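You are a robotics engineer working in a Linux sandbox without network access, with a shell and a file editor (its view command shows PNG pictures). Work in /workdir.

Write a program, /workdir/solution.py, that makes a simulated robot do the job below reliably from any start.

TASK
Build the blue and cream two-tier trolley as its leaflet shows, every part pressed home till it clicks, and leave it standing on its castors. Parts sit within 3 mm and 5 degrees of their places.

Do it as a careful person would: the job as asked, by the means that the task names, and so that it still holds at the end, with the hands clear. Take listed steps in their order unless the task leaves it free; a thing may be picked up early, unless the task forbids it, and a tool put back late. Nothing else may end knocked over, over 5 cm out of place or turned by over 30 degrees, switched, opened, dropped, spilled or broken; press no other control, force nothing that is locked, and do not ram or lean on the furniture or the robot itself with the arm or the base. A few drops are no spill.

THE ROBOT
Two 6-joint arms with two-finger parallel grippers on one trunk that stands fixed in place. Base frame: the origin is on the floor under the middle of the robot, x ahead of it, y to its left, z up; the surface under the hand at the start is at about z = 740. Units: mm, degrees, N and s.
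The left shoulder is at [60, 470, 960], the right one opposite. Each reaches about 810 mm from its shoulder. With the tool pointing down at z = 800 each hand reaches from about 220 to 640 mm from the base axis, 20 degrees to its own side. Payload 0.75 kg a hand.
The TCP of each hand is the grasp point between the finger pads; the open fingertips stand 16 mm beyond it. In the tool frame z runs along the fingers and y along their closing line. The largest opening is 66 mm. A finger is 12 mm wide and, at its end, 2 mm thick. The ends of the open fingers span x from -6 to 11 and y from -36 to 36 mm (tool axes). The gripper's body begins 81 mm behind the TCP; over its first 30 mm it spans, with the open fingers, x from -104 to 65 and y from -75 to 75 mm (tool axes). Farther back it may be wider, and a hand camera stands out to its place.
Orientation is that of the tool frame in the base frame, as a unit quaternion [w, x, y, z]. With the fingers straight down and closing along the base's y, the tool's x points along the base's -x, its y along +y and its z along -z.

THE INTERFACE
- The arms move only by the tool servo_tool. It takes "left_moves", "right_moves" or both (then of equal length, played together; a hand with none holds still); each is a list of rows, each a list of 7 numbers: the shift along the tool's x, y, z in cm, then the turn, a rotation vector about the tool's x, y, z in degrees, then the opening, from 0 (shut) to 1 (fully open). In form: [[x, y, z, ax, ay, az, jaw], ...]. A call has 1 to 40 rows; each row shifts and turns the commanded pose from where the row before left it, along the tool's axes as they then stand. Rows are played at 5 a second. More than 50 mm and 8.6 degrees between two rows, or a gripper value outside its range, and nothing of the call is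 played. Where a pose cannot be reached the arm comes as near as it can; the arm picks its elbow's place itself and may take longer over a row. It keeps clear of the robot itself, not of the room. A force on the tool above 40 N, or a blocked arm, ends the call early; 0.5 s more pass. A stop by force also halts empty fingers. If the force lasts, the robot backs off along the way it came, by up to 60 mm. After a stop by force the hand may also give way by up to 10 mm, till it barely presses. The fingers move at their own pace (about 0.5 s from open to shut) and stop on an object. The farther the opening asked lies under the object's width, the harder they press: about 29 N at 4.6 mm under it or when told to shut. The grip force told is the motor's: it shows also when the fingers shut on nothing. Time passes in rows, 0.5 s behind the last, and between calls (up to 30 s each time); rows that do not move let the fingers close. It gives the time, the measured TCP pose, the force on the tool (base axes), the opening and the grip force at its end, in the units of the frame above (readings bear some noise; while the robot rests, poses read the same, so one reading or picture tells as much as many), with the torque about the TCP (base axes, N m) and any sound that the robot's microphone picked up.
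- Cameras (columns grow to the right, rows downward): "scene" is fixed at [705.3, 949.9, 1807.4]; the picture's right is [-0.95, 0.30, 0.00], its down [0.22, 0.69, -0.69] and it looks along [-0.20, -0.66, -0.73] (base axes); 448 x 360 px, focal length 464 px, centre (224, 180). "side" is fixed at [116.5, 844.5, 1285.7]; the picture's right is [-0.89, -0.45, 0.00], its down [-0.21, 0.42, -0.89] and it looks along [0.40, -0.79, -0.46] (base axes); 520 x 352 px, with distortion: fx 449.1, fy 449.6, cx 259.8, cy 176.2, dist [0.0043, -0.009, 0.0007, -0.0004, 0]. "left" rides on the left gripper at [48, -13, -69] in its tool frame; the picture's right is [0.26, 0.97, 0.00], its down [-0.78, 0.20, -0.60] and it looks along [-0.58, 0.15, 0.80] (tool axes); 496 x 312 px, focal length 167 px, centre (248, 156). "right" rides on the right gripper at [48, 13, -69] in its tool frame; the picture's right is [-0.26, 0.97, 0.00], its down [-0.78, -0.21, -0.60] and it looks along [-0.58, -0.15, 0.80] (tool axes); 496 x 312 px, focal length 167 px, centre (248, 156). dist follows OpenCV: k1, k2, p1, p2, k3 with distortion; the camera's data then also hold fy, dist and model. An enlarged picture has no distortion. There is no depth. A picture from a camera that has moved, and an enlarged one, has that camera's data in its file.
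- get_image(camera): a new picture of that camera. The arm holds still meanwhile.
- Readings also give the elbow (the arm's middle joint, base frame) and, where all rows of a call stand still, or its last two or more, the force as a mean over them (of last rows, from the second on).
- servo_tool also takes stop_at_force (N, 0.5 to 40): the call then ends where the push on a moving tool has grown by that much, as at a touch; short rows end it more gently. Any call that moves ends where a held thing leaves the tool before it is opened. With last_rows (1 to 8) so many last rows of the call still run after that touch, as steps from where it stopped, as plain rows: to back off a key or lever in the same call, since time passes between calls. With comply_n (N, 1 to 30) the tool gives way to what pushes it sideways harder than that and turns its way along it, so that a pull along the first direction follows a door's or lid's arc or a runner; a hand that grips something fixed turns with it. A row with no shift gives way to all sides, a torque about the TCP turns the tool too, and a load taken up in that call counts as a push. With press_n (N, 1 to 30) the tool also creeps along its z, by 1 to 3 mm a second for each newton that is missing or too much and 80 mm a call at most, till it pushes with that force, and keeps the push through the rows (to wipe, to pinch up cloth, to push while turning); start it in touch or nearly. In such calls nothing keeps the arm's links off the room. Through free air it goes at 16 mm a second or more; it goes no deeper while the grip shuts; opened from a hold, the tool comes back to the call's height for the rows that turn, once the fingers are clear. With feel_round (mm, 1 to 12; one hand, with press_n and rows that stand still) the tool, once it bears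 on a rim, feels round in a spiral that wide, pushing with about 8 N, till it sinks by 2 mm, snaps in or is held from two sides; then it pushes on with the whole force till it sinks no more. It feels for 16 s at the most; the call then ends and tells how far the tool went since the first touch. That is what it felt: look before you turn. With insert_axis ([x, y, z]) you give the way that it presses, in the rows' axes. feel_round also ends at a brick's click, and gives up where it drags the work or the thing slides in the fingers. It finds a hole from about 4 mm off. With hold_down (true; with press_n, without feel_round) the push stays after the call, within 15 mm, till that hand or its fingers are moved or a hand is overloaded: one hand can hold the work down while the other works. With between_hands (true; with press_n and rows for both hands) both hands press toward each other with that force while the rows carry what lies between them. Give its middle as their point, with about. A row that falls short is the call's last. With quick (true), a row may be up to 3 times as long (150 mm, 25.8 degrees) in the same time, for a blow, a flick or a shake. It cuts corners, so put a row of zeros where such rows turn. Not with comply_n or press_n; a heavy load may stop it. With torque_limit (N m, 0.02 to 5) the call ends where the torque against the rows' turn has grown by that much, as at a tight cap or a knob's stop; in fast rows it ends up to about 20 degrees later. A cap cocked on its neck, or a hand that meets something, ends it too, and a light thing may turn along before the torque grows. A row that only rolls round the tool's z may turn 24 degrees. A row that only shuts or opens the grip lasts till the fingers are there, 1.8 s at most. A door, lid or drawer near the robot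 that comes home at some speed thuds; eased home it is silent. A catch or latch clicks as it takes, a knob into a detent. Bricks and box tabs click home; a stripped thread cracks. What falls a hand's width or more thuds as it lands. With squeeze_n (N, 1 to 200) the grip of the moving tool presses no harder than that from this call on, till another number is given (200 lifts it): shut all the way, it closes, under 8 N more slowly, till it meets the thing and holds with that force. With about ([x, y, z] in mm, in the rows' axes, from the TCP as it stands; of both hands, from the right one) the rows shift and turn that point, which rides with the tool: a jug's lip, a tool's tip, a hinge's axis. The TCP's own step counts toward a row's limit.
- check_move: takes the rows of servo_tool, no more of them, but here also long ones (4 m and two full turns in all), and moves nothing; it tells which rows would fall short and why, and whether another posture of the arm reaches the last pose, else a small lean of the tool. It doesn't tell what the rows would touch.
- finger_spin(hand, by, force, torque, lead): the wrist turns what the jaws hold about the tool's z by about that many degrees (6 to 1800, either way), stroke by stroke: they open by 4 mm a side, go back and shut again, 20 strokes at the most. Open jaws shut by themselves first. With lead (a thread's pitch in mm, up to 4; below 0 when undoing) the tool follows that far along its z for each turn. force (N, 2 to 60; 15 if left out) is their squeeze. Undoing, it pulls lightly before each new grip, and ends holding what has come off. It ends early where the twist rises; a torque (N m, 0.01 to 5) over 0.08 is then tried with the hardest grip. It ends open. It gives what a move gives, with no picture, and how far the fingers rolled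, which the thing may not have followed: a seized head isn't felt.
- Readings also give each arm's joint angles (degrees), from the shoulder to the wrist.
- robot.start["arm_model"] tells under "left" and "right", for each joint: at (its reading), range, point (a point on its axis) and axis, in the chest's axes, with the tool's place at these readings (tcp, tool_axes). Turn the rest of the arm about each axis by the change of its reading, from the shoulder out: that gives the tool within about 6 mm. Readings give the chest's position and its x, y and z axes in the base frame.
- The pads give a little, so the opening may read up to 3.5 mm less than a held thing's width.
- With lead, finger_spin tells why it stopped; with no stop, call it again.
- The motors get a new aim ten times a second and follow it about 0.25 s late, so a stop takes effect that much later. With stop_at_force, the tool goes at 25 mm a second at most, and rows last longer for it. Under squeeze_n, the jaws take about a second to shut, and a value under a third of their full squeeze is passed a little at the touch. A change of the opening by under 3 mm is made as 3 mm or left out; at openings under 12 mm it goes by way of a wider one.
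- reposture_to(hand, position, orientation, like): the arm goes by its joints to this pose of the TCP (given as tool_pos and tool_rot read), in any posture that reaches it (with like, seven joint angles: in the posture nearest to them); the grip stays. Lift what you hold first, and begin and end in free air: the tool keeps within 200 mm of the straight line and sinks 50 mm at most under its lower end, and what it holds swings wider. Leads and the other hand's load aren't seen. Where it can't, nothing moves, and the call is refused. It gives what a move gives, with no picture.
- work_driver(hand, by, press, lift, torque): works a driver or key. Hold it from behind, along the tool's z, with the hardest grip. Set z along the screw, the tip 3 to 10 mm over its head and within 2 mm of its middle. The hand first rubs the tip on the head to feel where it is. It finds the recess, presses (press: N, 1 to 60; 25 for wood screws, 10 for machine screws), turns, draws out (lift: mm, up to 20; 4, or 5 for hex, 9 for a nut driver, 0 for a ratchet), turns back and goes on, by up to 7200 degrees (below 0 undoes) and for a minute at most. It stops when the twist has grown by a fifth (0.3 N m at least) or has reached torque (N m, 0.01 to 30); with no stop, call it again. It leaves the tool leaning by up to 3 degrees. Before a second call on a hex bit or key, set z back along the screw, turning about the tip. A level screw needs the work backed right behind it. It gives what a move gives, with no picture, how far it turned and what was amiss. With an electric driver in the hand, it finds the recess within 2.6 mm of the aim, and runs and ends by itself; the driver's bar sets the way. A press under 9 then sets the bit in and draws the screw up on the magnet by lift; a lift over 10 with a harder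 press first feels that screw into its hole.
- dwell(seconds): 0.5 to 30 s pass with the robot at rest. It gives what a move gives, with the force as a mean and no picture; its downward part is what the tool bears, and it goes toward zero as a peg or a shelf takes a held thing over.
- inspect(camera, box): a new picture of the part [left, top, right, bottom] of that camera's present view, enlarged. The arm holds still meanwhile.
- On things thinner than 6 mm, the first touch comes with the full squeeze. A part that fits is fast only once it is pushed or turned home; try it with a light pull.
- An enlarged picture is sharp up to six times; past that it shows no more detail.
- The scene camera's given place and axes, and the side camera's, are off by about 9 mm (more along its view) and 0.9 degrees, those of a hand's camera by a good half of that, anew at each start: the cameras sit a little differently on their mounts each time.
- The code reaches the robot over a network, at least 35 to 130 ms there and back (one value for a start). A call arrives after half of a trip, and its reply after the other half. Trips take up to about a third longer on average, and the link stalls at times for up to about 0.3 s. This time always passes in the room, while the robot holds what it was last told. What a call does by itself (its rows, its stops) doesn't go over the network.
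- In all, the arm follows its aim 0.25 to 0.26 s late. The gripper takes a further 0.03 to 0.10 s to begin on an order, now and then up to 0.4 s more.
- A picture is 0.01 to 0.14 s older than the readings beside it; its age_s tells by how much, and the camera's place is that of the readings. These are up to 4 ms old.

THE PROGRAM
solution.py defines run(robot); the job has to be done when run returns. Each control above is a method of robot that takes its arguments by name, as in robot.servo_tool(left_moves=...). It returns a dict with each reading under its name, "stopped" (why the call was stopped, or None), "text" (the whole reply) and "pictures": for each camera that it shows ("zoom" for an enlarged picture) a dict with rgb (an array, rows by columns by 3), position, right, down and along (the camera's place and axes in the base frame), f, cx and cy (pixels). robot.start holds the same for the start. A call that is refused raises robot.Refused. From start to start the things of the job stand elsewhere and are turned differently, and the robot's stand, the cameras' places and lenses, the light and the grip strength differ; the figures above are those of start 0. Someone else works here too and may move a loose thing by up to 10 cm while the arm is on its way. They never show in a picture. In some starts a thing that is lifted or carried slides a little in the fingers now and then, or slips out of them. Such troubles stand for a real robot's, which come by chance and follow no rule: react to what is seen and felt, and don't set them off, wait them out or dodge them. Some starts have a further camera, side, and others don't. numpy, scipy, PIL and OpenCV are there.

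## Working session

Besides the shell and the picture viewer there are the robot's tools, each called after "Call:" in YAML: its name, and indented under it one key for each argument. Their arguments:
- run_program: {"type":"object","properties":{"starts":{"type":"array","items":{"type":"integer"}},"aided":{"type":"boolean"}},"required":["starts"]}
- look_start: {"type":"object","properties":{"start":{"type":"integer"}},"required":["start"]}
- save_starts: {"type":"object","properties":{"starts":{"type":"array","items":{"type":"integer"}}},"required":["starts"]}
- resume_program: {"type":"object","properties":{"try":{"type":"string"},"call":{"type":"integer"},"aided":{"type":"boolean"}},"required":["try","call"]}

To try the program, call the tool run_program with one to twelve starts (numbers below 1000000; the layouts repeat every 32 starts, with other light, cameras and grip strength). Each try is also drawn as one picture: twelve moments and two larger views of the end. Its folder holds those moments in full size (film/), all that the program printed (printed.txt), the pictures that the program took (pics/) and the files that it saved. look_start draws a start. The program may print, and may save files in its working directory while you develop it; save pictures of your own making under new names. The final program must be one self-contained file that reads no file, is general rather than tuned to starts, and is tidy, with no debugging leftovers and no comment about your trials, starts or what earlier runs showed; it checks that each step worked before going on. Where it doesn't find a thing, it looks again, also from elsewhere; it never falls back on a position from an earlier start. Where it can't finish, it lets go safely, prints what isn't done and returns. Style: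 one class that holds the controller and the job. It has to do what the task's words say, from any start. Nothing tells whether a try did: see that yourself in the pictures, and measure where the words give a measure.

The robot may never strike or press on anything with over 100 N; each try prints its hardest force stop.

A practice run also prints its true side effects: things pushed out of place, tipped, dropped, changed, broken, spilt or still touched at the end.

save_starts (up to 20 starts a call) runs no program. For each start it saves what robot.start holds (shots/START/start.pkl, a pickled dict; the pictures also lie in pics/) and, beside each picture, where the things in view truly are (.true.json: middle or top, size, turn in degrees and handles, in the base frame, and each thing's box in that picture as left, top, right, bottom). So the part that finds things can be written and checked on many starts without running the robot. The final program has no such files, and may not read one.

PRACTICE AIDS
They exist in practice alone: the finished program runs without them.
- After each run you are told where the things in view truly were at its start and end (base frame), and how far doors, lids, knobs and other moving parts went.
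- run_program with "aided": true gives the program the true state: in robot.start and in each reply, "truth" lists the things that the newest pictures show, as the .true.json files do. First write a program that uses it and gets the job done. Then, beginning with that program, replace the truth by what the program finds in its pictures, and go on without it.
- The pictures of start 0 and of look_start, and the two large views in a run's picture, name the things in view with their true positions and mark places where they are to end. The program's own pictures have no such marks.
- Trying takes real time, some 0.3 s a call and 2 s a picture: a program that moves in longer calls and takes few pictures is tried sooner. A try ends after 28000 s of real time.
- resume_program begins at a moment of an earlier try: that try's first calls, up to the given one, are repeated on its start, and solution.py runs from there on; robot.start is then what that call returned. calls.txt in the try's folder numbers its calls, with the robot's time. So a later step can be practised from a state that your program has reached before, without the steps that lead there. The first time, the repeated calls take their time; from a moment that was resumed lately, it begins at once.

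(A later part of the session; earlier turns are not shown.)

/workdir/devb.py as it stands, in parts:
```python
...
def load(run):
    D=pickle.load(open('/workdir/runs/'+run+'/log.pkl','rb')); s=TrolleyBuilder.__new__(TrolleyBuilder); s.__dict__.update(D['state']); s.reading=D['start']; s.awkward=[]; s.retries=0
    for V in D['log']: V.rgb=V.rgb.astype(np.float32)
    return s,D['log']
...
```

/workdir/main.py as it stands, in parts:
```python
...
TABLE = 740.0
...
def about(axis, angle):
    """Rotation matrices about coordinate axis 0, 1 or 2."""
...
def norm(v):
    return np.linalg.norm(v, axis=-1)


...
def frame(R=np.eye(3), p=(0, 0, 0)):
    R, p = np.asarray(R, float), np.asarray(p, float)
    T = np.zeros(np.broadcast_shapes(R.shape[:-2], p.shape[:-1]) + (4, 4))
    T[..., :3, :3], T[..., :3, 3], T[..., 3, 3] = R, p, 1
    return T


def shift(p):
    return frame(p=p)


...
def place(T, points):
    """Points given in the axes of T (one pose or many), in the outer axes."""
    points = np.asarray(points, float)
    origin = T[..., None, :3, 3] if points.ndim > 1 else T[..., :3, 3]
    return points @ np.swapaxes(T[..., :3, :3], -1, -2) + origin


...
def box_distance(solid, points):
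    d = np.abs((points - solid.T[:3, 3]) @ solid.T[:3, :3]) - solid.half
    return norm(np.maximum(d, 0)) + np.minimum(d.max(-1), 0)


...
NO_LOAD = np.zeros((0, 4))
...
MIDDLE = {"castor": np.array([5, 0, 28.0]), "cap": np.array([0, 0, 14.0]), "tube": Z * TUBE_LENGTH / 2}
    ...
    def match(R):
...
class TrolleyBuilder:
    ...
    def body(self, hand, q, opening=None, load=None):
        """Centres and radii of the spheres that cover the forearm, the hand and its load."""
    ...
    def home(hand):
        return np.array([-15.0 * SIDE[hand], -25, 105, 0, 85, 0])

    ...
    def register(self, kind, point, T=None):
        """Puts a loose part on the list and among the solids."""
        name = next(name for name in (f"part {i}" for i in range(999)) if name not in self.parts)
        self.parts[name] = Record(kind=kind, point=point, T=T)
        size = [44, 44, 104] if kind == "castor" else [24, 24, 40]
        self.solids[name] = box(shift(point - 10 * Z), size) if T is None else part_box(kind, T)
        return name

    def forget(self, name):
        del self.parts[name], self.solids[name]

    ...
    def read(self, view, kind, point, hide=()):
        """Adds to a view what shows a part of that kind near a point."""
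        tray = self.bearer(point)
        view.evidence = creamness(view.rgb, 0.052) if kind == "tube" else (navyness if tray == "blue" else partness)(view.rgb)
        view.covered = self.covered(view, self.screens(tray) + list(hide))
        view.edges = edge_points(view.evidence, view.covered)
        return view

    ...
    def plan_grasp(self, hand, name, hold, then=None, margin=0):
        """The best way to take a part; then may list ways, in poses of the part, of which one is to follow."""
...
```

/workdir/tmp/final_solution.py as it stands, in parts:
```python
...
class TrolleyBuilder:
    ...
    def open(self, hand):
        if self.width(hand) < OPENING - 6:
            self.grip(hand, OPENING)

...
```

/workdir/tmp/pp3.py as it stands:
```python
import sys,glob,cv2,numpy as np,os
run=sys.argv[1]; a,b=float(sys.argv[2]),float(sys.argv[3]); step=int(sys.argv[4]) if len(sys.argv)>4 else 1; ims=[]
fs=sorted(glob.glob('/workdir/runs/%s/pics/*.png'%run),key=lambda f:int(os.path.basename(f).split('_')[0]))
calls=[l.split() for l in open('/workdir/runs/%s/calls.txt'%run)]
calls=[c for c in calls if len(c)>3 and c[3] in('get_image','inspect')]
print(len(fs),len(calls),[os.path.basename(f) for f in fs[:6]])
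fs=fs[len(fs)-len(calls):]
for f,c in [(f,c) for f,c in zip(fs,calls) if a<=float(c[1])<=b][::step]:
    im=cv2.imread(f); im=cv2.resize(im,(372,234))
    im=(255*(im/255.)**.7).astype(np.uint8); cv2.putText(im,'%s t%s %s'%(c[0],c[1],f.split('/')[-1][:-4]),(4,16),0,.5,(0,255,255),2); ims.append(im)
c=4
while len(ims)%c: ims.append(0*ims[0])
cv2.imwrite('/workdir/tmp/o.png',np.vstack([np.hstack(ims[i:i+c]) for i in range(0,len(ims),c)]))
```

View /workdir/tmp/o.png

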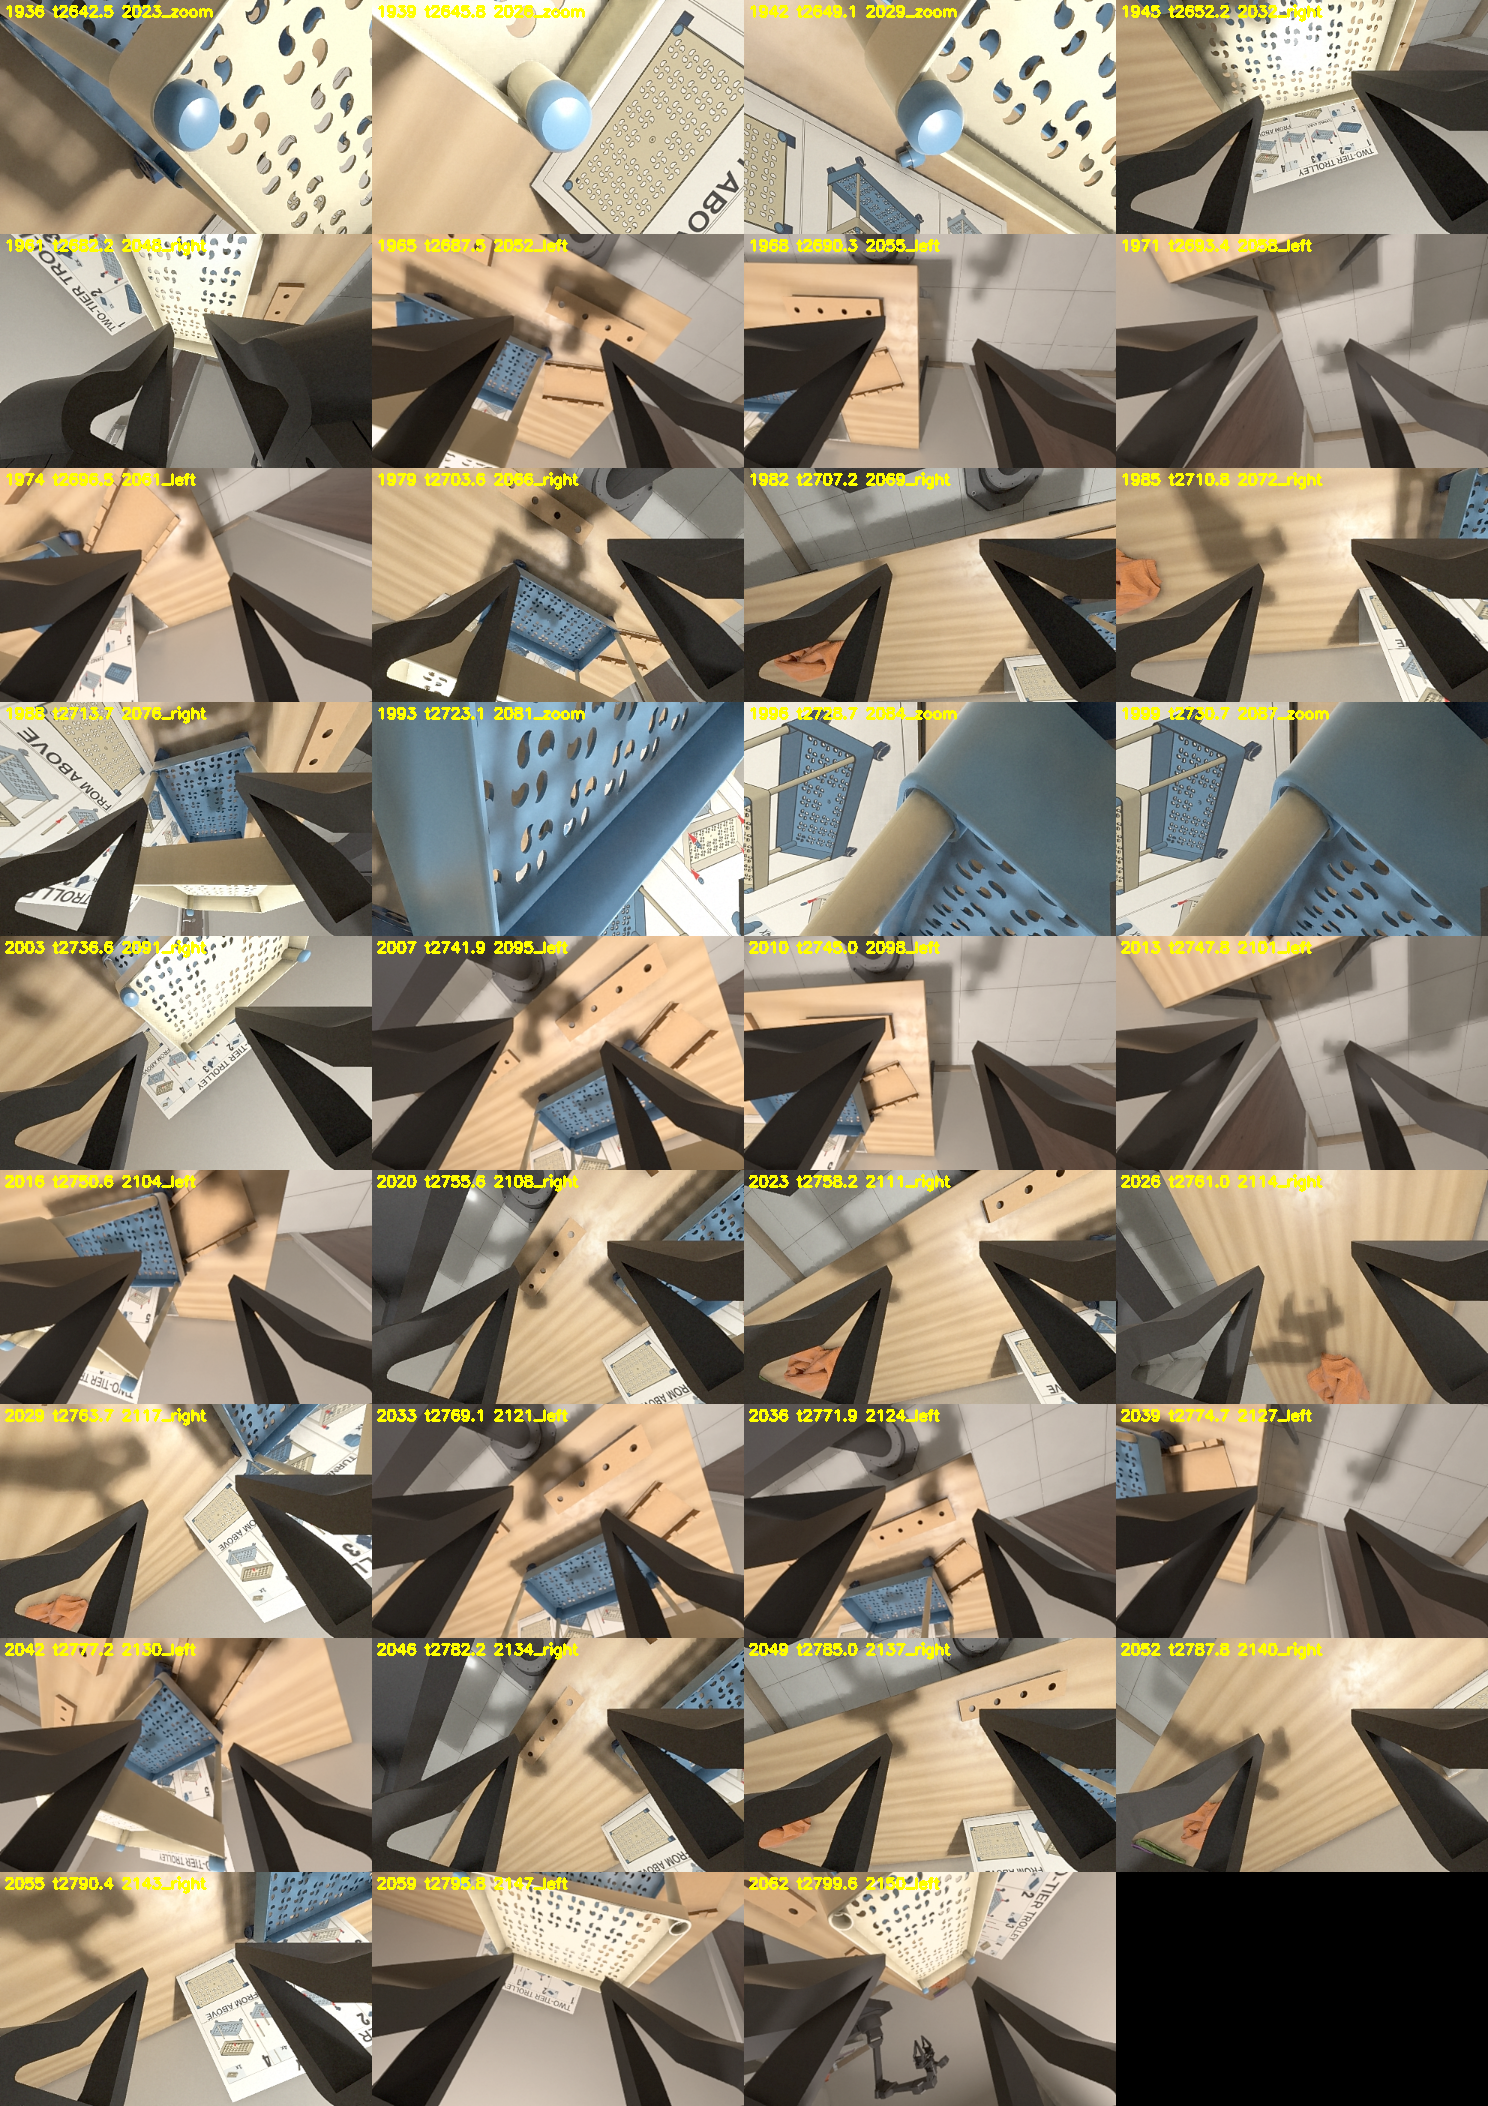

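```bash
cd /workdir && ls -d runs/*start{19,51,83,147,179,115} 2>/dev/null; for r in $(ls -d runs/*start{147,179} ); do echo == $r; grep -nE "leaflet|site|grasps|slide \[|TROUBLE|took|last look|MARK|examine cap" $r/notes.txt | sed -n 1,400p | awk '/MARK castor 2/{f=1} /MARK making/{f=0} f||/leaflet|site/' | cut -c1-230; done
```

```text
runs/011_start19
runs/012_start19
runs/053_start19
runs/057_start51
runs/058_start83
runs/068_start147
runs/073_start179
== runs/068_start147
3:[110 t122 v33] leaflet [ 698.   -113.71  740.  ] 0.0 460.0 22
20:[113 t128 v34] site [ 505.  -120.   775.1] 362.39
52:[229 t309 v51] MARK castor 2 2
59:[265 t350 v61] site [ 505.  -120.   775.1] 362.39
60:[274 t363 v64] examine cap True 1.91 [ 421.12 -210.48  748.96] [-1.   -0.01 -0.03] [ 0.   -0.99  0.12]
61:[274 t363 v64] grasps [ 421.12 -210.48  748.96] right [('right', 'cap', 10), ('right', 'lump', 77)]
62:[278 t368 v65] last look cap 0.79 0.98 10.08 [ 39.39  33.4  104.66 -14.06  34.82  45.41]
63:[283 t376 v65] took cap [16.6]
66:[301 t400 v68] examine cap True 1.88 [ 429.67 -117.18  749.94] [-0.67  0.73  0.09] [-0.73 -0.63 -0.26]
67:[301 t400 v68] grasps [ 429.67 -117.18  749.94] left [('left', 'cap', 34), ('left', 'lump', 110), ('right', 'cap', 11), ('right', 'lump', 86)]
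68:[306 t408 v69] last look cap 0.86 0.97 34.75 [-59.59  64.44  47.53  10.69  33.5  -23.58]
69:[313 t419 v69] took cap [16.3]
72:[330 t446 v72] examine cap True 1.68 [659.85 -94.13 750.17] [-0.99 -0.15  0.06] [ 0.15 -0.99  0.03]
73:[330 t446 v72] grasps [659.85 -94.13 750.17] left []
74:[330 t446 v72] grasps [659.85 -94.13 750.17] left []
76:[340 t463 v75] grasps [529.63  82.57 754.7 ] left [('left', 'wheel', 46), ('left', 'stem', 96)]
77:[344 t468 v76] last look castor 0.88 0.98 46.69 [ -41.52   63.3    42.96    9.3    66.15 -101.8 ]
78:[351 t478 v76] took wheel [22.6]
82:[370 t509 v79] grasps [399.65 -19.97 755.07] right [('left', 'wheel', 36), ('right', 'wheel', 10), ('right', 'stem', 16)]
83:[374 t515 v80] last look castor 0.89 0.99 10.22 [ 51.26  46.86  78.84   9.25  36.51 147.82]
84:[381 t525 v80] took wheel [22.6]
87:[389 t540 v80] slide [ 490.18 -103.79  774.  ] -79.27
93:[420 t586 v85] took fitted castor [22.6, 22.6]
95:[427 t599 v86] site [ 505.  -120.   775.1] 362.39
96:[436 t610 v89] examine cap True 1.8 [659.8  -94.09 750.36] [-0.99 -0.15  0.04] [ 0.15 -0.99  0.03]
97:[436 t610 v89] grasps [659.8  -94.09 750.36] left [('right', 'cap', 79), ('right', 'lump', 142)]
98:[440 t616 v90] last look cap 0.86 0.98 229.01 [ 34.67  68.19  40.1  -13.3   37.4   25.56]
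100:[442 t620 v90] took cap [16.6]
103:[458 t643 v93] examine cap True 1.77 [360.11 -21.41 750.5 ] [-0.84  0.38  0.39] [-0.4  -0.92  0.04]
104:[458 t643 v93] grasps [360.11 -21.41 750.5 ] left [('left', 'cap', 7), ('left', 'lump', 76), ('right', 'cap', 6), ('right', 'lump', 73)]
105:[463 t651 v94] last look cap 0.85 0.98 7.49 [-61.55  50.93  68.52   9.85  48.33 -47.07]
106:[470 t662 v94] took cap [16.6]
146:[622 t881 v118] site [ 505.  -120.   775.1] 362.39
== runs/073_start179grep: runs/073_start179/notes.txt: No such file or directory
```

```bash
cd /workdir && python3 tmp/pp3.py 077_start211 440 640 1; sed -n 425,452p runs/077_start211/calls.txt; cat src/10_math.py | sed -n 95,239p
```

```text
745 741 ['000_scene.png', '000_left.png', '000_right.png', '000_side.png', '003_left.png', '008_left.png']
425 605.4 s dwell
426 605.5 s inspect
427 608.4 s reposture_to
428 609.5 s dwell
429 609.6 s inspect
430 613.0 s reposture_to
431 614.1 s dwell
432 614.2 s inspect
433 616.7 s servo_tool
434 618.4 s reposture_to
435 619.5 s dwell
436 619.6 s inspect
437 622.8 s servo_tool
438 624.0 s servo_tool
439 625.2 s servo_tool
440 626.4 s servo_tool
441 627.6 s servo_tool
442 628.8 s servo_tool
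443 630.2 s servo_tool
444 631.4 s servo_tool
445 632.6 s servo_tool
446 635.2 s servo_tool
447 637.5 s reposture_to
448 639.9 s reposture_to
449 641.0 s dwell
450 641.0 s get_image
451 643.4 s reposture_to
452 645.5 s reposture_to
    u, _, vt = np.linalg.svd(R)
    return u @ vt


def flat(xy, z=0.0):
    return np.c_[xy, np.full(len(xy), z)]


def grid(*values):
    """The columns of all combinations of the values."""
    return np.array(list(product(*values)), float).T


def box(T, size):
    return Record(T=T, half=np.array(size, float) / 2)


def box_distance(solid, points):
    d = np.abs((points - solid.T[:3, 3]) @ solid.T[:3, :3]) - solid.half
    return norm(np.maximum(d, 0)) + np.minimum(d.max(-1), 0)


def fit(residual, x, weights, scales, step=0.02):
    """Robust Gauss-Newton fit with a prior that pulls x to zero."""
    x, weights = np.array(x, float), np.asarray(weights, float)
    for scale in scales:
        r = residual(x)
        J = np.array([residual(x + d) - r for d in step * np.eye(len(x))]) / step
        Jw = J / (1 + (r / scale) ** 2) ** 2
        x -= np.linalg.solve(Jw @ J.T + np.diag(weights ** 2 + 1e-3), Jw @ r + weights ** 2 * x)
    return x


# ---------------------------------------------------------------- the arms

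UPPER_ARM, FOREARM, HAND = np.array([59.55, 0, 300]), 300.0, 199.75
JOINT_RANGE = np.array([[-172, 172], [-100, 69.3], [28, 172], [-168, 168], [-100, 121], [-168, 168]])
JOINT_SIGN = {"left": np.array([-1, 1, 1, -1, 1, -1]), "right": np.ones(6)}
SAG = np.array([0, 0.158, 0.17, 1.3, 1.1, 0])            # degrees per N m of own weight
GIVE = np.array([1.33, 0.21, 0.23, 3.0, 1.3, 3.0])       # degrees per N m of load
FRICTION = np.array([0.22, 0.25, 0.27, 0.1, 0.07, 0.26])  # degrees by which a joint trails,
DRAG = np.array([0, 0.064, 0.055, 0, 0, 0])               # and how many more per N m
STILL = np.array([0.015, 0.015, 0.025, 0.03, 0.02, 0.1])  # steps too small to turn a joint round for
REACH = 596.0  # of the wrist
OPENING = 66.0
NO_LOAD = np.zeros((0, 4))
PLATFORM = (410, 2000, 1690)  # what the arms stand on, as a box round the origin
IMAGE_SIZE = np.array([496, 312])


def chain(q):
    """Elbow, wrist and tool pose from the shoulder, for joint angles q."""
    base = about(2, q[..., 0])
    elbow = base @ about(1, q[..., 1]) @ UPPER_ARM
    forearm = base @ about(1, q[..., 1] + q[..., 2])
    wrist = elbow + FOREARM * forearm[..., 2]
    R = forearm @ about(2, q[..., 3]) @ about(1, q[..., 4]) @ about(2, q[..., 5])
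    return elbow, wrist, frame(R, wrist + HAND * R[..., 2])


def unchain(T, flip):
    """Joint angles for tool poses T (nan out of reach); flip is the sign of the wrist's bend."""
    R = T[..., :3, :3]
    wrist = T[..., :3, 3] - HAND * R[..., 2]
    upper, far = norm(UPPER_ARM), norm(wrist)
    crank = np.degrees(np.arctan2(UPPER_ARM[0], UPPER_ARM[2]))
    with np.errstate(invalid="ignore"):
        bend = np.arccos((far ** 2 - upper ** 2 - FOREARM ** 2) / (2 * upper * FOREARM))
        rise = np.arccos((far ** 2 + upper ** 2 - FOREARM ** 2) / (2 * upper * far))
    q1 = heading(wrist)
    q2 = np.degrees(np.arctan2(norm(wrist[..., :2]), wrist[..., 2]) - rise) - crank
    q3 = np.degrees(bend) + crank
    M = np.swapaxes(about(2, q1) @ about(1, q2 + q3), -1, -2) @ R
    q4 = heading(flip * M[..., :2, 2])
    q5 = np.degrees(np.arctan2(flip * norm(M[..., :2, 2]), M[..., 2, 2]))
    q6 = np.degrees(np.arctan2(flip * M[..., 2, 1], -flip * M[..., 2, 0]))
    return np.stack([q1, q2, q3, q4, q5, q6], -1)


def allowed(q):
    return ((q > JOINT_RANGE[:, 0]) & (q < JOINT_RANGE[:, 1])).all(-1)


def strain(q):
    """A cost for postures near full stretch, near a joint's end or with a straight wrist."""
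    ends = np.minimum(q - JOINT_RANGE[:, 0], JOINT_RANGE[:, 1] - q)
    bend = np.abs(q[..., 4])
    cost = 30 * (np.clip(1 - ends / [20, 20, 36, 20, 20, 20], 0, 1) ** 2).sum(-1) + 40 * np.clip(2 - bend / 18, 0, 2) ** 2
    return np.where(allowed(q) & (bend > 13), cost + 0.08 * np.abs(q[..., 3]), np.inf)


def weight_torque(q):
    """What the arm's own weight asks of each joint, in N m."""
    elbow, wrist, T = chain(q)
    pitch = about(2, q[..., 0])[..., 1]
    bend = (about(2, q[..., 0]) @ about(1, q[..., 1] + q[..., 2]) @ about(2, q[..., 3]))[..., 1]
    hand = 53 * T[..., :3, 2]
    forearm = hand + 1.2 * (wrist - elbow)
    moments = [0 * hand, forearm + 2.01 * elbow, forearm, hand, hand, 0 * hand]
    axes = [pitch, pitch, pitch, unit(wrist - elbow), bend, bend]
    return np.stack([9.81e-3 * (np.cross(Z, m) * a).sum(-1) for m, a in zip(moments, axes)], -1)


def jacobian(q, point):
    """How a point of the tool moves with each joint, in mm per degree."""
    p = place(chain(q + np.r_[np.zeros((1, 6)), 0.01 * np.eye(6)])[2], point)
    return (p[1:] - p[0]).T / 0.01


def torques(q, point, force):
    """What the joints must add, in N m, for a point of the tool to exert a force."""
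    return np.degrees(force @ jacobian(q, point)) / 1000


def command_for(q, sense, load=0):
    """What the joints must be told so that, moving in that sense, they reach q and exert a load."""
    weight = weight_torque(q)
    return q - SAG * weight + GIVE * load + sense * (FRICTION + DRAG * np.abs(load - weight))


def camera_mount(hand):
    s = SIDE[hand]
    axes = [[0.2565 * s, 0.9665, 0], [-0.776, 0.205 * s, -0.5965], [-0.576, 0.1543 * s, 0.8025]]
    return frame(squared(np.array(axes).T), [48, -13.3 * s, -69.5])


def pointing(yaw, tilt, roll=0):
    """Tool axes: fingers down, then tilted toward the heading yaw, then rolled about themselves."""
    return about(2, yaw) @ about(1, -np.asarray(tilt)) @ np.diag([-1.0, 1, -1]) @ about(2, roll)


def hand_spheres(hand, opening):
    """Spheres (x, y, z, radius) that cover the gripper, with a margin that grows from the tips."""
    spheres = []
    for z, side in product((15, 11, 6, 0, -8, -18, -30, -44, -60), (1, -1)):
        radius = np.interp(z, [-60, -30, 0, 15], [13, 10.5, 3.2, 1.2])
        low, high = np.interp(z, [-60, -30, 15], [-24, -18, -2.5]), np.interp(z, [-60, -30, 15], [31, 20, 9.5])
        y = side * (opening / 2 + radius + 0.05 * (16 - z))
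        for x in np.linspace(low + radius, high - radius, 3):
            spheres.append([x, y, z, radius + 0.04 * (15 - z)])
    spheres += [[x, y, -96, 29] for x, y in product((-13, 13), (-54, -27, 0, 27, 54))]
    spheres += [[50, y - 13 * SIDE[hand], -82, 24] for y in (-10, 10)]
    spheres += [[-55, 0, -114, 33], [-84, 0, -118, 33], [0, 0, -135, 40], [0, 0, -170, 40]]
    return np.array(spheres)
```

View /workdir/tmp/o.png

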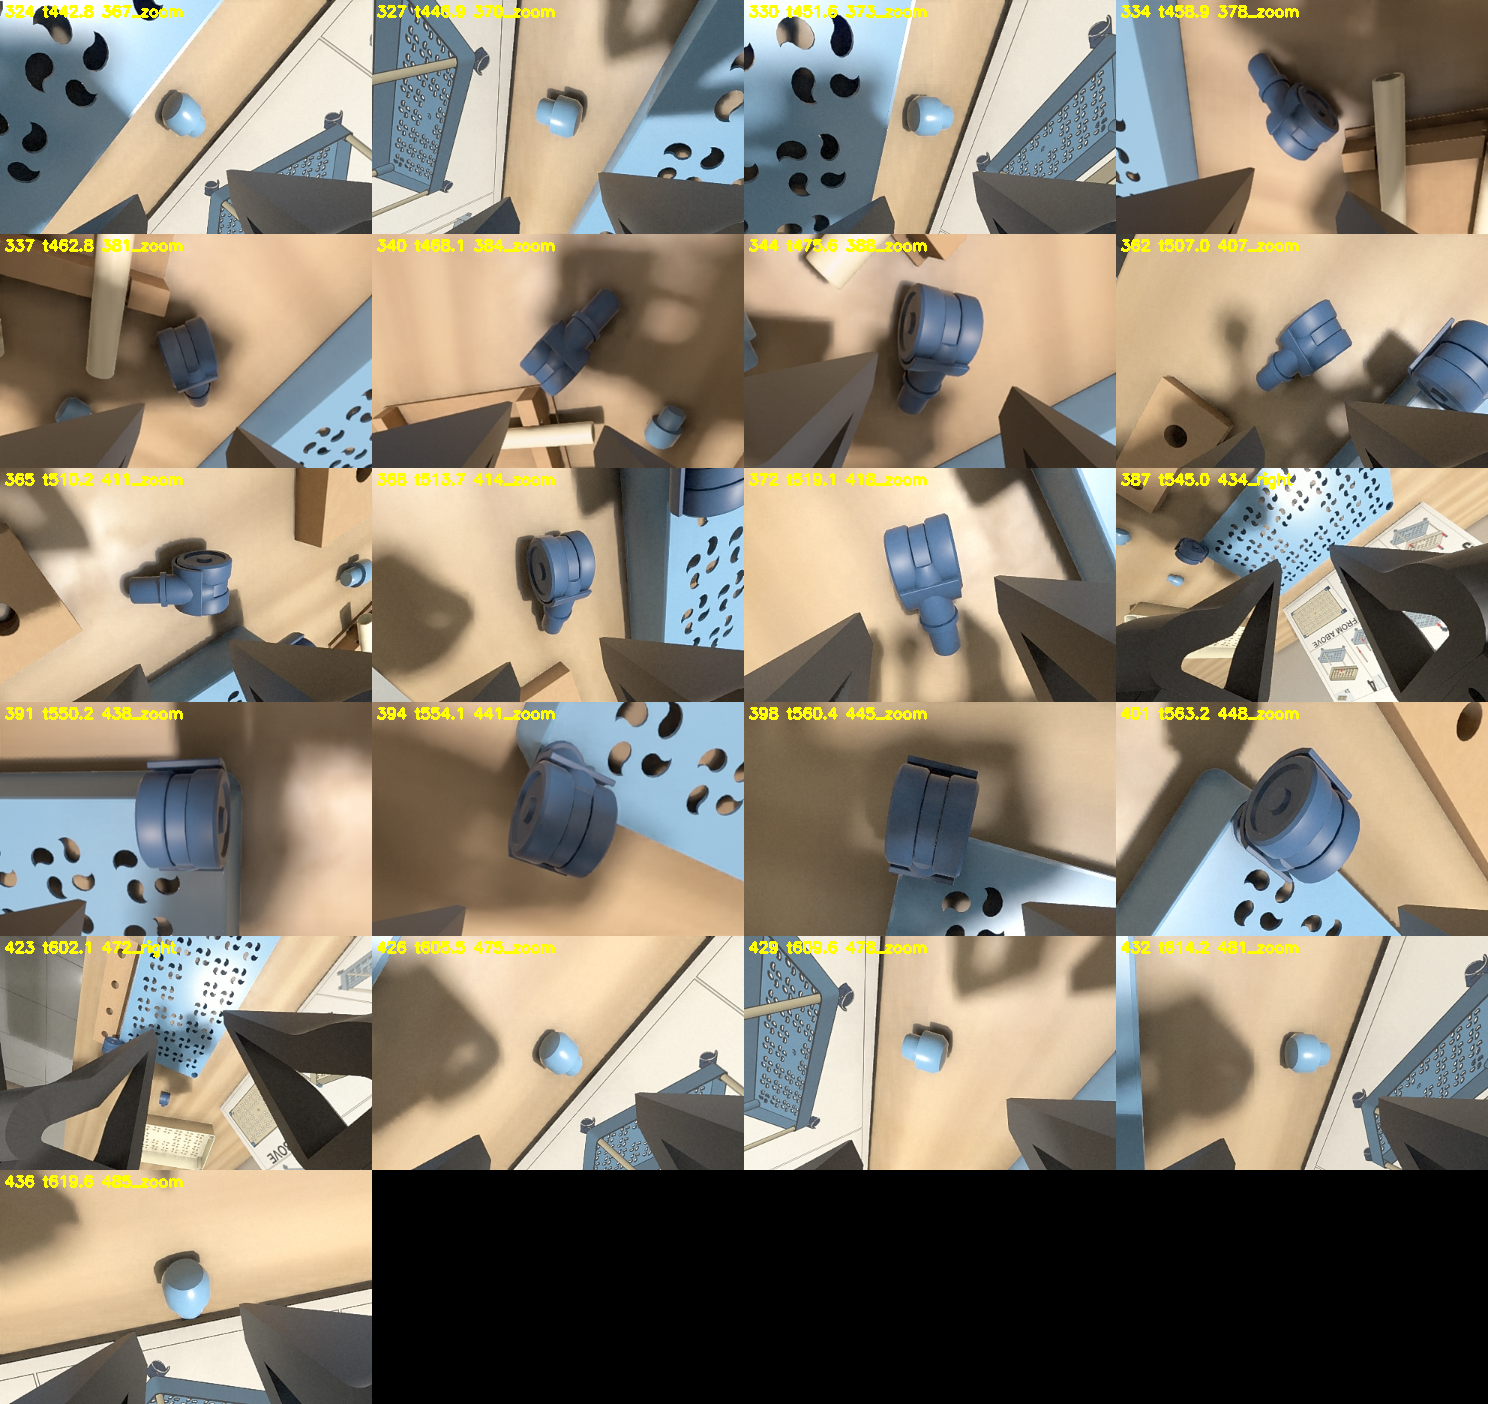

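```bash
cd /workdir && cat > tmp/g19.py <<'E'
from devb import *
s,log=load('068_start147')
s.misses=[]; s.relays=[]; s.random=np.random.default_rng(0); s.lay_bys=[]
s.note=lambda *a: print(*a)
V=log[88]; print(V.tag, list(V.solids))
s.solids=dict(V.solids); s.parts={}
s.trays={'blue':frame(about(2,90)@about(0,180),[490.18,-103.79,774])}; s.stacked=False
for n in list(s.solids):
    if n.startswith('part'): print(n,s.solids[n].T[:3,3]); del s.solids[n]
s.joints=lambda hand: s.home(hand)
s.width=lambda hand: 66
L=s.solids['leaflet']; print(L.T[:3,3],L.half, [ (x,box_distance(L,np.array([x,-94,749.]))) for x in (680,690,700)])
for x in (660,675,682,686,690):
  for yaw in (0,135,-135,90,180):
    T=frame(about(2,yaw)@about(1,90),[x,-94,749.5])@shift(-MIDDLE['cap'])
    name=s.register('cap',place(T,MIDDLE['cap']),T)
    out=[]
    for m in (0,-3,-7,-12):
        out.append([ (h[0],int(w.cost)) for h in ('cap','lump') if (w:=s.plan_grasp('right',name,h,None,m))])
    print(x,yaw,out)
    s.forget(name)
E
./py tmp/g19.py; sed -n 96,102p runs/068_start147/notes.txt | cut -c1-200; grep -n "cap" /dev/null; python3 - <<'E'
import json,glob
for f in glob.glob('/workdir/shots/19/pics/*.true.json')[:1]+glob.glob('/workdir/shots/19/*.true.json')[:1]:
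    for t in json.load(open(f)): 
        if isinstance(t,dict) and ('leaflet' in t.get('name','') or 'cap' in t.get('name','')): print(t)
E
```

```text
measure ['platform', 'left', 'right', 'blue', 'leaflet', 'cream', 'part 0', 'part 1', 'part 2', 'part 3', 'rest', 'rail 55', 'rail -55', 'cap strip', 'castor block', 'part 4', 'part 5', 'part 6', 'part 7', 'part 9', 'part 8', 'blue castor 1', 'blue castor 3']
part 0 [594. 154. 762.]
part 1 [578. 196. 762.]
part 2 [546. 280. 762.]
part 3 [564. 238. 762.]
part 4 [ 376.23 -338.    740.  ]
part 5 [ 447.  -390.   736.2]
part 6 [467.  130.  736.2]
part 7 [662.81 -93.69 749.99]
part 9 [487.  320.  736.2]
part 8 [ 527.  -360.   736.2]
[ 846.91 -113.71  841.62] [100. 230. 190.] [(680, np.float64(20.06076872294544)), (690, np.float64(10.78893017727755)), (700, np.float64(1.5170916316096879))]
660 0 [[('l', 155)], [('l', 150)], [('c', 84), ('l', 146)], [('c', 71), ('l', 138)]]
660 135 [[('l', 159)], [('l', 148)], [('l', 142)], [('l', 132)]]
660 -135 [[('c', 77), ('l', 147)], [('c', 64), ('l', 137)], [('c', 53), ('l', 127)], [('c', 43), ('l', 117)]]
660 90 [[('l', 167)], [('l', 161)], [('l', 156)], [('l', 148)]]
660 180 [[('l', 155)], [('c', 88), ('l', 150)], [('c', 79), ('l', 146)], [('c', 68), ('l', 138)]]
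675 0 [[], [('l', 186)], [('l', 166)], [('l', 158)]]
675 135 [[], [], [('l', 178)], [('l', 163)]]
675 -135 [[], [], [('l', 170)], [('c', 65), ('l', 148)]]
675 90 [[], [('l', 191)], [('l', 178)], [('l', 164)]]
675 180 [[], [('l', 186)], [('l', 166)], [('l', 158)]]
682 0 [[], [], [('l', 200)], [('l', 184)]]
682 135 [[], [('l', 192)], [('l', 181)], [('l', 177)]]
682 -135 [[], [('l', 181)], [('c', 92), ('l', 169)], [('c', 81), ('l', 165)]]
682 90 [[], [], [('l', 195)], [('l', 182)]]
682 180 [[], [], [('l', 200)], [('l', 184)]]
686 0 [[], [], [('l', 203)], [('l', 190)]]
686 135 [[], [], [('l', 209)], [('l', 175)]]
686 -135 [[], [], [('l', 197)], [('c', 78), ('l', 160)]]
686 90 [[], [], [('l', 201)], [('l', 196)]]
686 180 [[], [], [('l', 203)], [('l', 190)]]
690 0 [[], [], [], [('l', 224)]]
690 135 [[], [], [], [('l', 203)]]
690 -135 [[], [], [], [('c', 103), ('l', 191)]]
690 90 [[], [], [], [('l', 222)]]
690 180 [[], [], [], [('l', 224)]]
[436 t610 v89] examine cap True 1.8 [659.8  -94.09 750.36] [-0.99 -0.15  0.04] [ 0.15 -0.99  0.03]
[436 t610 v89] grasps [659.8  -94.09 750.36] left [('right', 'cap', 79), ('right', 'lump', 142)]
[440 t616 v90] last look cap 0.86 0.98 229.01 [ 34.67  68.19  40.1  -13.3   37.4   25.56]
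[441 t619 v90] held up 0.82
[442 t620 v90] took cap [16.6]
[442 t620 v90] lift [0, 0, 0]
[443 t623 v90] lay [347.  -20.  746.2] 160.0 25.39 [ 72.23  53.27  71.89 -45.54  63.89 112.28]
```

```bash
cd /workdir && python3 - <<'E'
import glob,json,os,numpy as np,cv2
run='077_start211'
fs=sorted(glob.glob('/workdir/runs/%s/pics/*.json'%run),key=lambda f:int(os.path.basename(f).split('_')[0]))
calls=[l.split() for l in open('/workdir/runs/%s/calls.txt'%run)]
calls=[c for c in calls if len(c)>3 and c[3] in('get_image','inspect')]
fs=fs[len(fs)-len(calls):]; ims=[]
for f,c in zip(fs,calls):
    if float(c[1])>2800 and 'zoom' not in f:
        d=json.load(open(f)); R=np.array([d['right'],d['down'],d['along']]); p=R@(np.array([690,-94,750.])-d['position'])
        u,v=d['cx']+d['f']*p[0]/p[2],d['cy']+d['f']*p[1]/p[2]
        if p[2]>0 and 20<u<476 and 20<v<292 and d['position'][1]<-100 and d['position'][0]>400 and np.linalg.norm(p)<420:
            im=cv2.imread(f[:-4]+'png'); cv2.circle(im,(int(u),int(v)),25,(0,0,255),1); cv2.putText(im,'t%s %s'%(c[1],f.split('/')[-1][:-5]),(4,16),0,.5,(0,255,255),2); ims.append(cv2.resize(im,(372,234)))
print(len(ims)); ims=ims[:28]
while len(ims)%4: ims.append(0*ims[0])
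cv2.imwrite('/workdir/tmp/o.png',np.vstack([np.hstack(ims[i:i+4]) for i in range(0,len(ims),4)]))
E
```

```text
23
```

View /workdir/tmp/o.png

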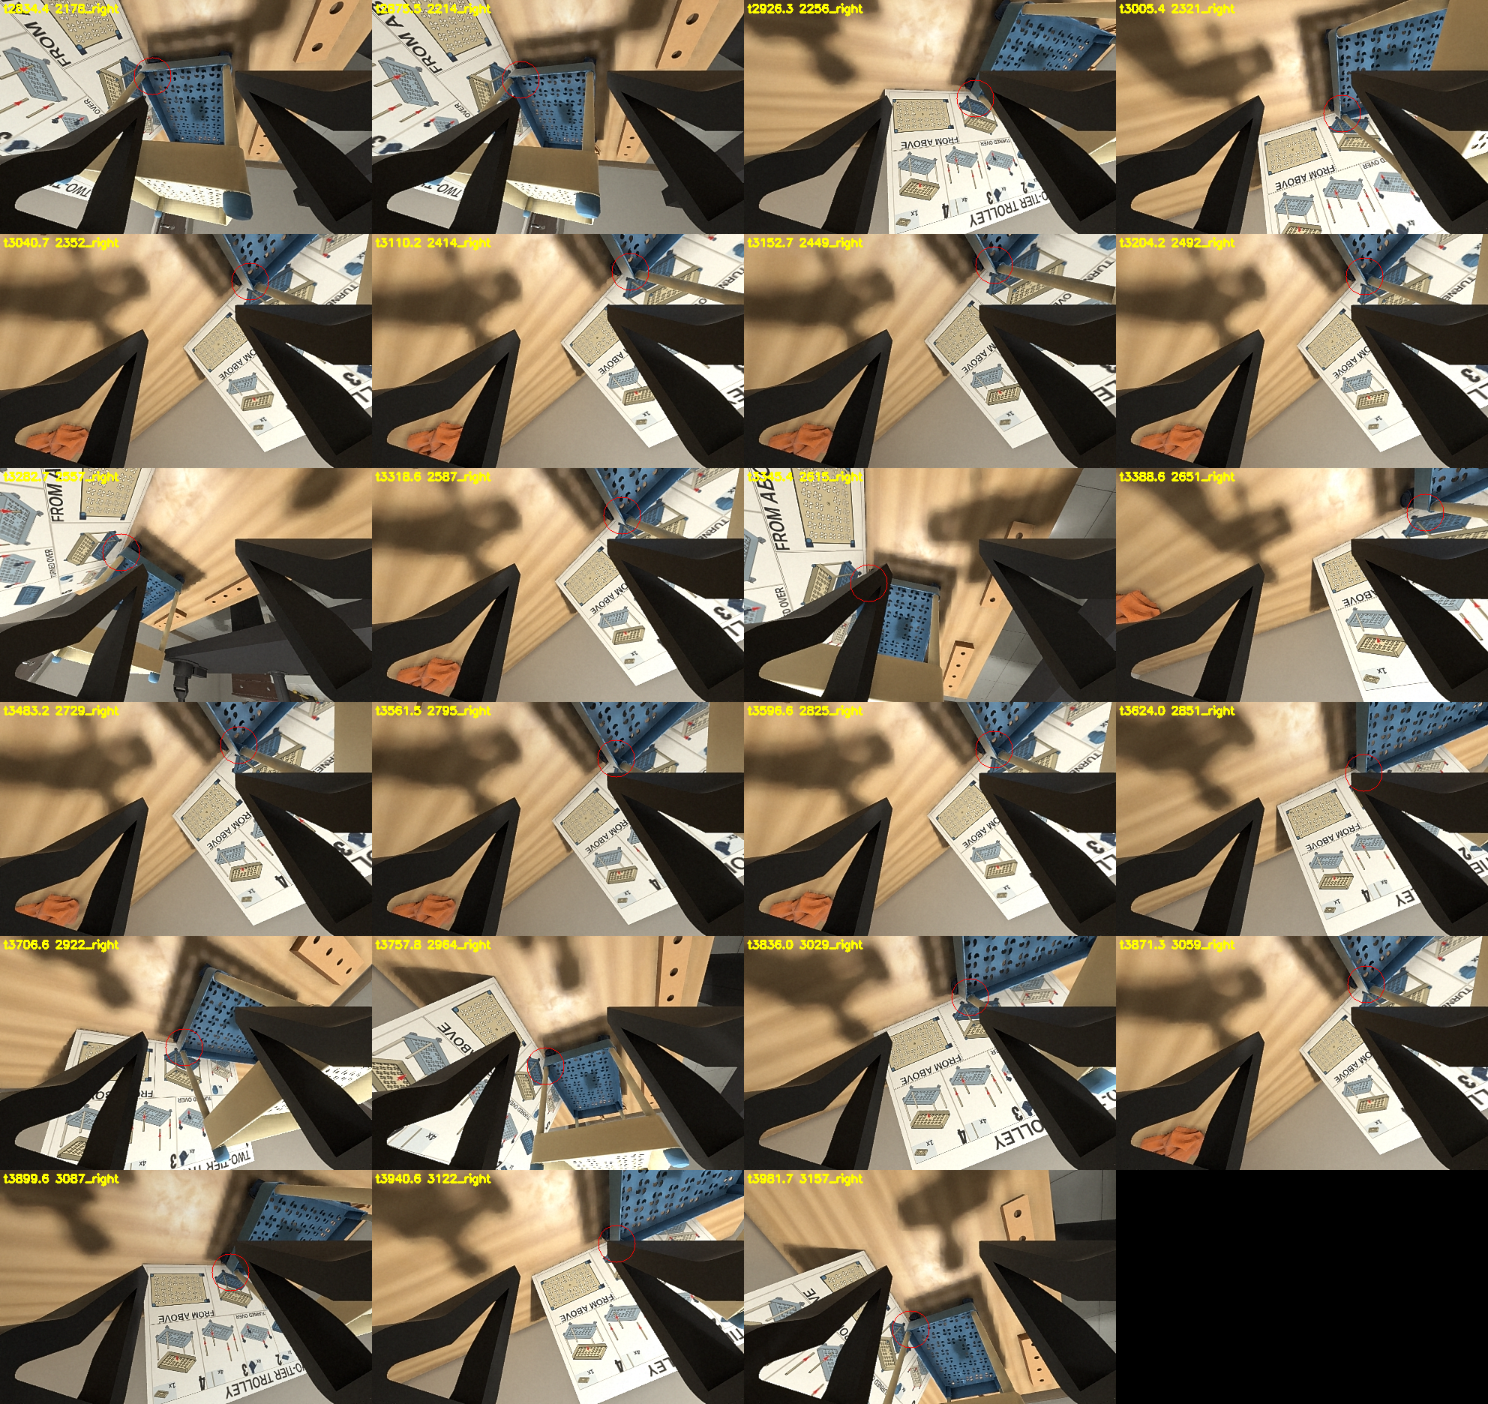

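```bash
cd /workdir && cat >> tmp/g19.py <<'E'
E
python3 - <<'E'
s=open('/workdir/tmp/g19.py').read()
s=s[:s.index('for x in (660')]+'''
for x in (684,688,692):
  for yaw in (135,-135,90,180):
    T=frame(about(2,yaw)@about(1,90),[x,-80,749.5])@shift(-MIDDLE['cap'])
    name=s.register('cap',place(T,MIDDLE['cap']),T)
    for m in (-3,-5,-7,-9,-11,-13,-15):
        w=s.plan_grasp('right',name,'lump',None,m)
        if w:
            c,r=s.body('right',w.q[-1:],33,NO_LOAD)
            d={n:(round(float((box_distance(s.solids[n],c[0])-r).min()),1),int((box_distance(s.solids[n],c[0])-r).argmin())) for n in ('leaflet','blue')}
            print(x,yaw,m,int(w.cost),d,'table',round((c[0,:,2]-r-TABLE).min(),1),'tool',w.poses[-1][:3,2],w.poses[-1][:3,1],w.q[-1]); break
    s.forget(name)
'''
open('/workdir/tmp/g19b.py','w').write(s)
E
./py tmp/g19b.py | tail -12; ./py - <<'E'
from devb import *
import json,glob
for f in sorted(glob.glob('/workdir/shots/*/pics/*scene.true.json'))[:2]:
    print(f)
    for t in json.load(open(f)): print({k:v for k,v in t.items() if k!='box'})
    break
E
```

```text
measure ['platform', 'left', 'right', 'blue', 'leaflet', 'cream', 'part 0', 'part 1', 'part 2', 'part 3', 'rest', 'rail 55', 'rail -55', 'cap strip', 'castor block', 'part 4', 'part 5', 'part 6', 'part 7', 'part 9', 'part 8', 'blue castor 1', 'blue castor 3']
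part 0 [594. 154. 762.]
part 1 [578. 196. 762.]
part 2 [546. 280. 762.]
part 3 [564. 238. 762.]
part 4 [ 376.23 -338.    740.  ]
part 5 [ 447.  -390.   736.2]
part 6 [467.  130.  736.2]
part 7 [662.81 -93.69 749.99]
part 9 [487.  320.  736.2]
part 8 [ 527.  -360.   736.2]
[ 846.91 -113.71  841.62] [100. 230. 190.] [(680, np.float64(20.06076872294544)), (690, np.float64(10.78893017727755)), (700, np.float64(1.5170916316096879))]
/workdir/shots/0/pics/000_scene.true.jsonTraceback (most recent call last):
  File "<stdin>", line 5, in <module>
AttributeError: 'str' object has no attribute 'items'
```

```bash
cd /workdir && ./py - <<'E'
from devb import *
import glob
st=pickle.load(open('/workdir/shots/0/start.pkl','rb'))
print(st['arm_model']['right']['range'])
import re
rows=[]
for f in sorted(glob.glob('/workdir/runs/0[5-7]*/notes.txt')):
    L=open(f).read().split('\n')
    for i,l in enumerate(L):
        m=re.match(r'\[(\d+) t\d+ v\d+\] last look (cap|castor|tube) \S+ \S+ (\S+) \[(.*)\]',l)
        if m:
            q=np.array(m.group(4).split(),float)
            nxt=[x for x in L[i+1:i+5]]
            k=next((j for j,x in enumerate(nxt) if 'took' in x or 'TROUBLE' in x),None)
            if k is None: continue
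            n2=int(nxt[k].split()[0][1:])
            rows.append((q[1],q[2],n2-int(m.group(1)),any('held up' in x for x in nxt[:k+1]),'TROUBLE' in nxt[k] or 'missed' in L[i+2+k],f.split('/')[-2],m.group(2),' | '.join(x.split('] ',1)[1][:40] for x in nxt[:k+1])))
print(len(rows))
for lo,hi in((0,50),(50,58),(58,62),(62,64),(64,66),(66,67),(67,68),(68,70)):
    r=[x for x in rows if lo<=x[0]<hi]
    if r: print(lo,hi,len(r),'calls',np.mean([x[2] for x in r]).round(1),'held',np.mean([x[3] for x in r]).round(2),'fail',np.sum([x[4] for x in r]))
for x in sorted(rows,key=lambda x:-x[0])[:30]: print(x)
E
```

```text
[[-175.0, 175.0], [-104.0, 70.0], [0.0, 0.0], [2.0, 178.0], [-175.0, 175.0], [-105.0, 126.0], [-175.0, 175.0]]
2529
0 50 1729 calls 5.5 held 0.0 fail 45
50 58 570 calls 5.8 held 0.0 fail 8
58 62 110 calls 5.7 held 0.0 fail 2
62 64 45 calls 6.2 held 0.0 fail 0
64 66 33 calls 5.8 held 0.0 fail 1
66 67 20 calls 5.6 held 0.0 fail 2
67 68 7 calls 4.6 held 0.0 fail 0
68 70 15 calls 4.3 held 0.27 fail 2
(np.float64(69.29), np.float64(44.64), 5, False, False, '066_start134', 'castor', 'took disc [29.4]')
(np.float64(69.2), np.float64(46.26), 4, True, True, '069_start157', 'cap', 'held up 5.32 | TROUBLE the fingers met something')
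(np.float64(69.01), np.float64(38.01), 3, True, False, '074_start184', 'cap', 'held up 0.67 | took cap [16.6]')
(np.float64(68.93), np.float64(36.41), 7, False, False, '075_start196', 'castor', 'took wheel [22.7]')
(np.float64(68.78), np.float64(38.51), 0, False, True, '067_start163', 'cap', 'TROUBLE the cap has moved')
(np.float64(68.76), np.float64(40.59), 7, False, False, '065_start61', 'cap', 'took lump [17.8]')
(np.float64(68.68), np.float64(46.27), 3, False, False, '069_start157', 'cap', 'took cap [16.6]')
(np.float64(68.68), np.float64(41.19), 5, False, False, '075_start190', 'castor', 'took stem [10.6]')
(np.float64(68.65), np.float64(32.34), 2, True, False, '067_start139', 'cap', 'held up 2.3 | took cap [16.5]')
(np.float64(68.62), np.float64(40.87), 7, False, False, '074_start189', 'cap', 'took lump [18.4]')
(np.float64(68.57), np.float64(32.42), 3, False, False, '072_start171', 'cap', 'took cap [16.4]')
(np.float64(68.51), np.float64(41.33), 7, False, False, '065_start93', 'cap', 'took lump [17.4]')
(np.float64(68.3), np.float64(32.87), 2, False, False, '072_start167', 'castor', 'took stem [10.7]')
(np.float64(68.19), np.float64(40.1), 2, True, False, '068_start147', 'cap', 'held up 0.82 | took cap [16.6]')
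(np.float64(68.11), np.float64(35.88), 7, False, False, '065_start56', 'castor', 'took stem [14.7]')
(np.float64(67.85), np.float64(37.5), 3, False, False, '075_start196', 'cap', 'took cap [16.5]')
(np.float64(67.53), np.float64(38.24), 5, False, False, '066_start131', 'cap', 'took cap [16.6]')
(np.float64(67.49), np.float64(35.42), 2, False, False, '071_start159', 'castor', 'took stem [10.6]')
(np.float64(67.41), np.float64(35.68), 3, False, False, '075_start191', 'castor', 'took stem [10.6]')
(np.float64(67.32), np.float64(39.66), 5, False, False, '066_start132', 'cap', 'took cap [16.7]')
(np.float64(67.05), np.float64(42.25), 7, False, False, '066_start132', 'castor', 'took wheel [22.8]')
(np.float64(67.02), np.float64(42.06), 7, False, False, '068_start144', 'castor', 'took wheel [22.8]')
(np.float64(66.96), np.float64(43.46), 4, False, False, '053_start19', 'cap', 'took cap [16.4]')
(np.float64(66.93), np.float64(39.52), 7, False, False, '056_start35', 'cap', 'took cap [16.3]')
(np.float64(66.92), np.float64(36.3), 7, False, False, '056_start43', 'cap', 'took cap [16.9]')
(np.float64(66.92), np.float64(36.33), 3, False, False, '057_start43', 'cap', 'took cap [16.9]')
(np.float64(66.92), np.float64(36.61), 7, False, False, '060_start100', 'tube', 'took tube [10.8]')
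(np.float64(66.84), np.float64(42.5), 4, False, False, '069_start152', 'cap', 'took cap [17.8]')
(np.float64(66.71), np.float64(36.66), 7, False, False, '060_start75', 'cap', 'took cap [16.6]')
(np.float64(66.63), np.float64(36.85), 3, False, False, '053_start11', 'cap', 'took cap [16.4]')
```

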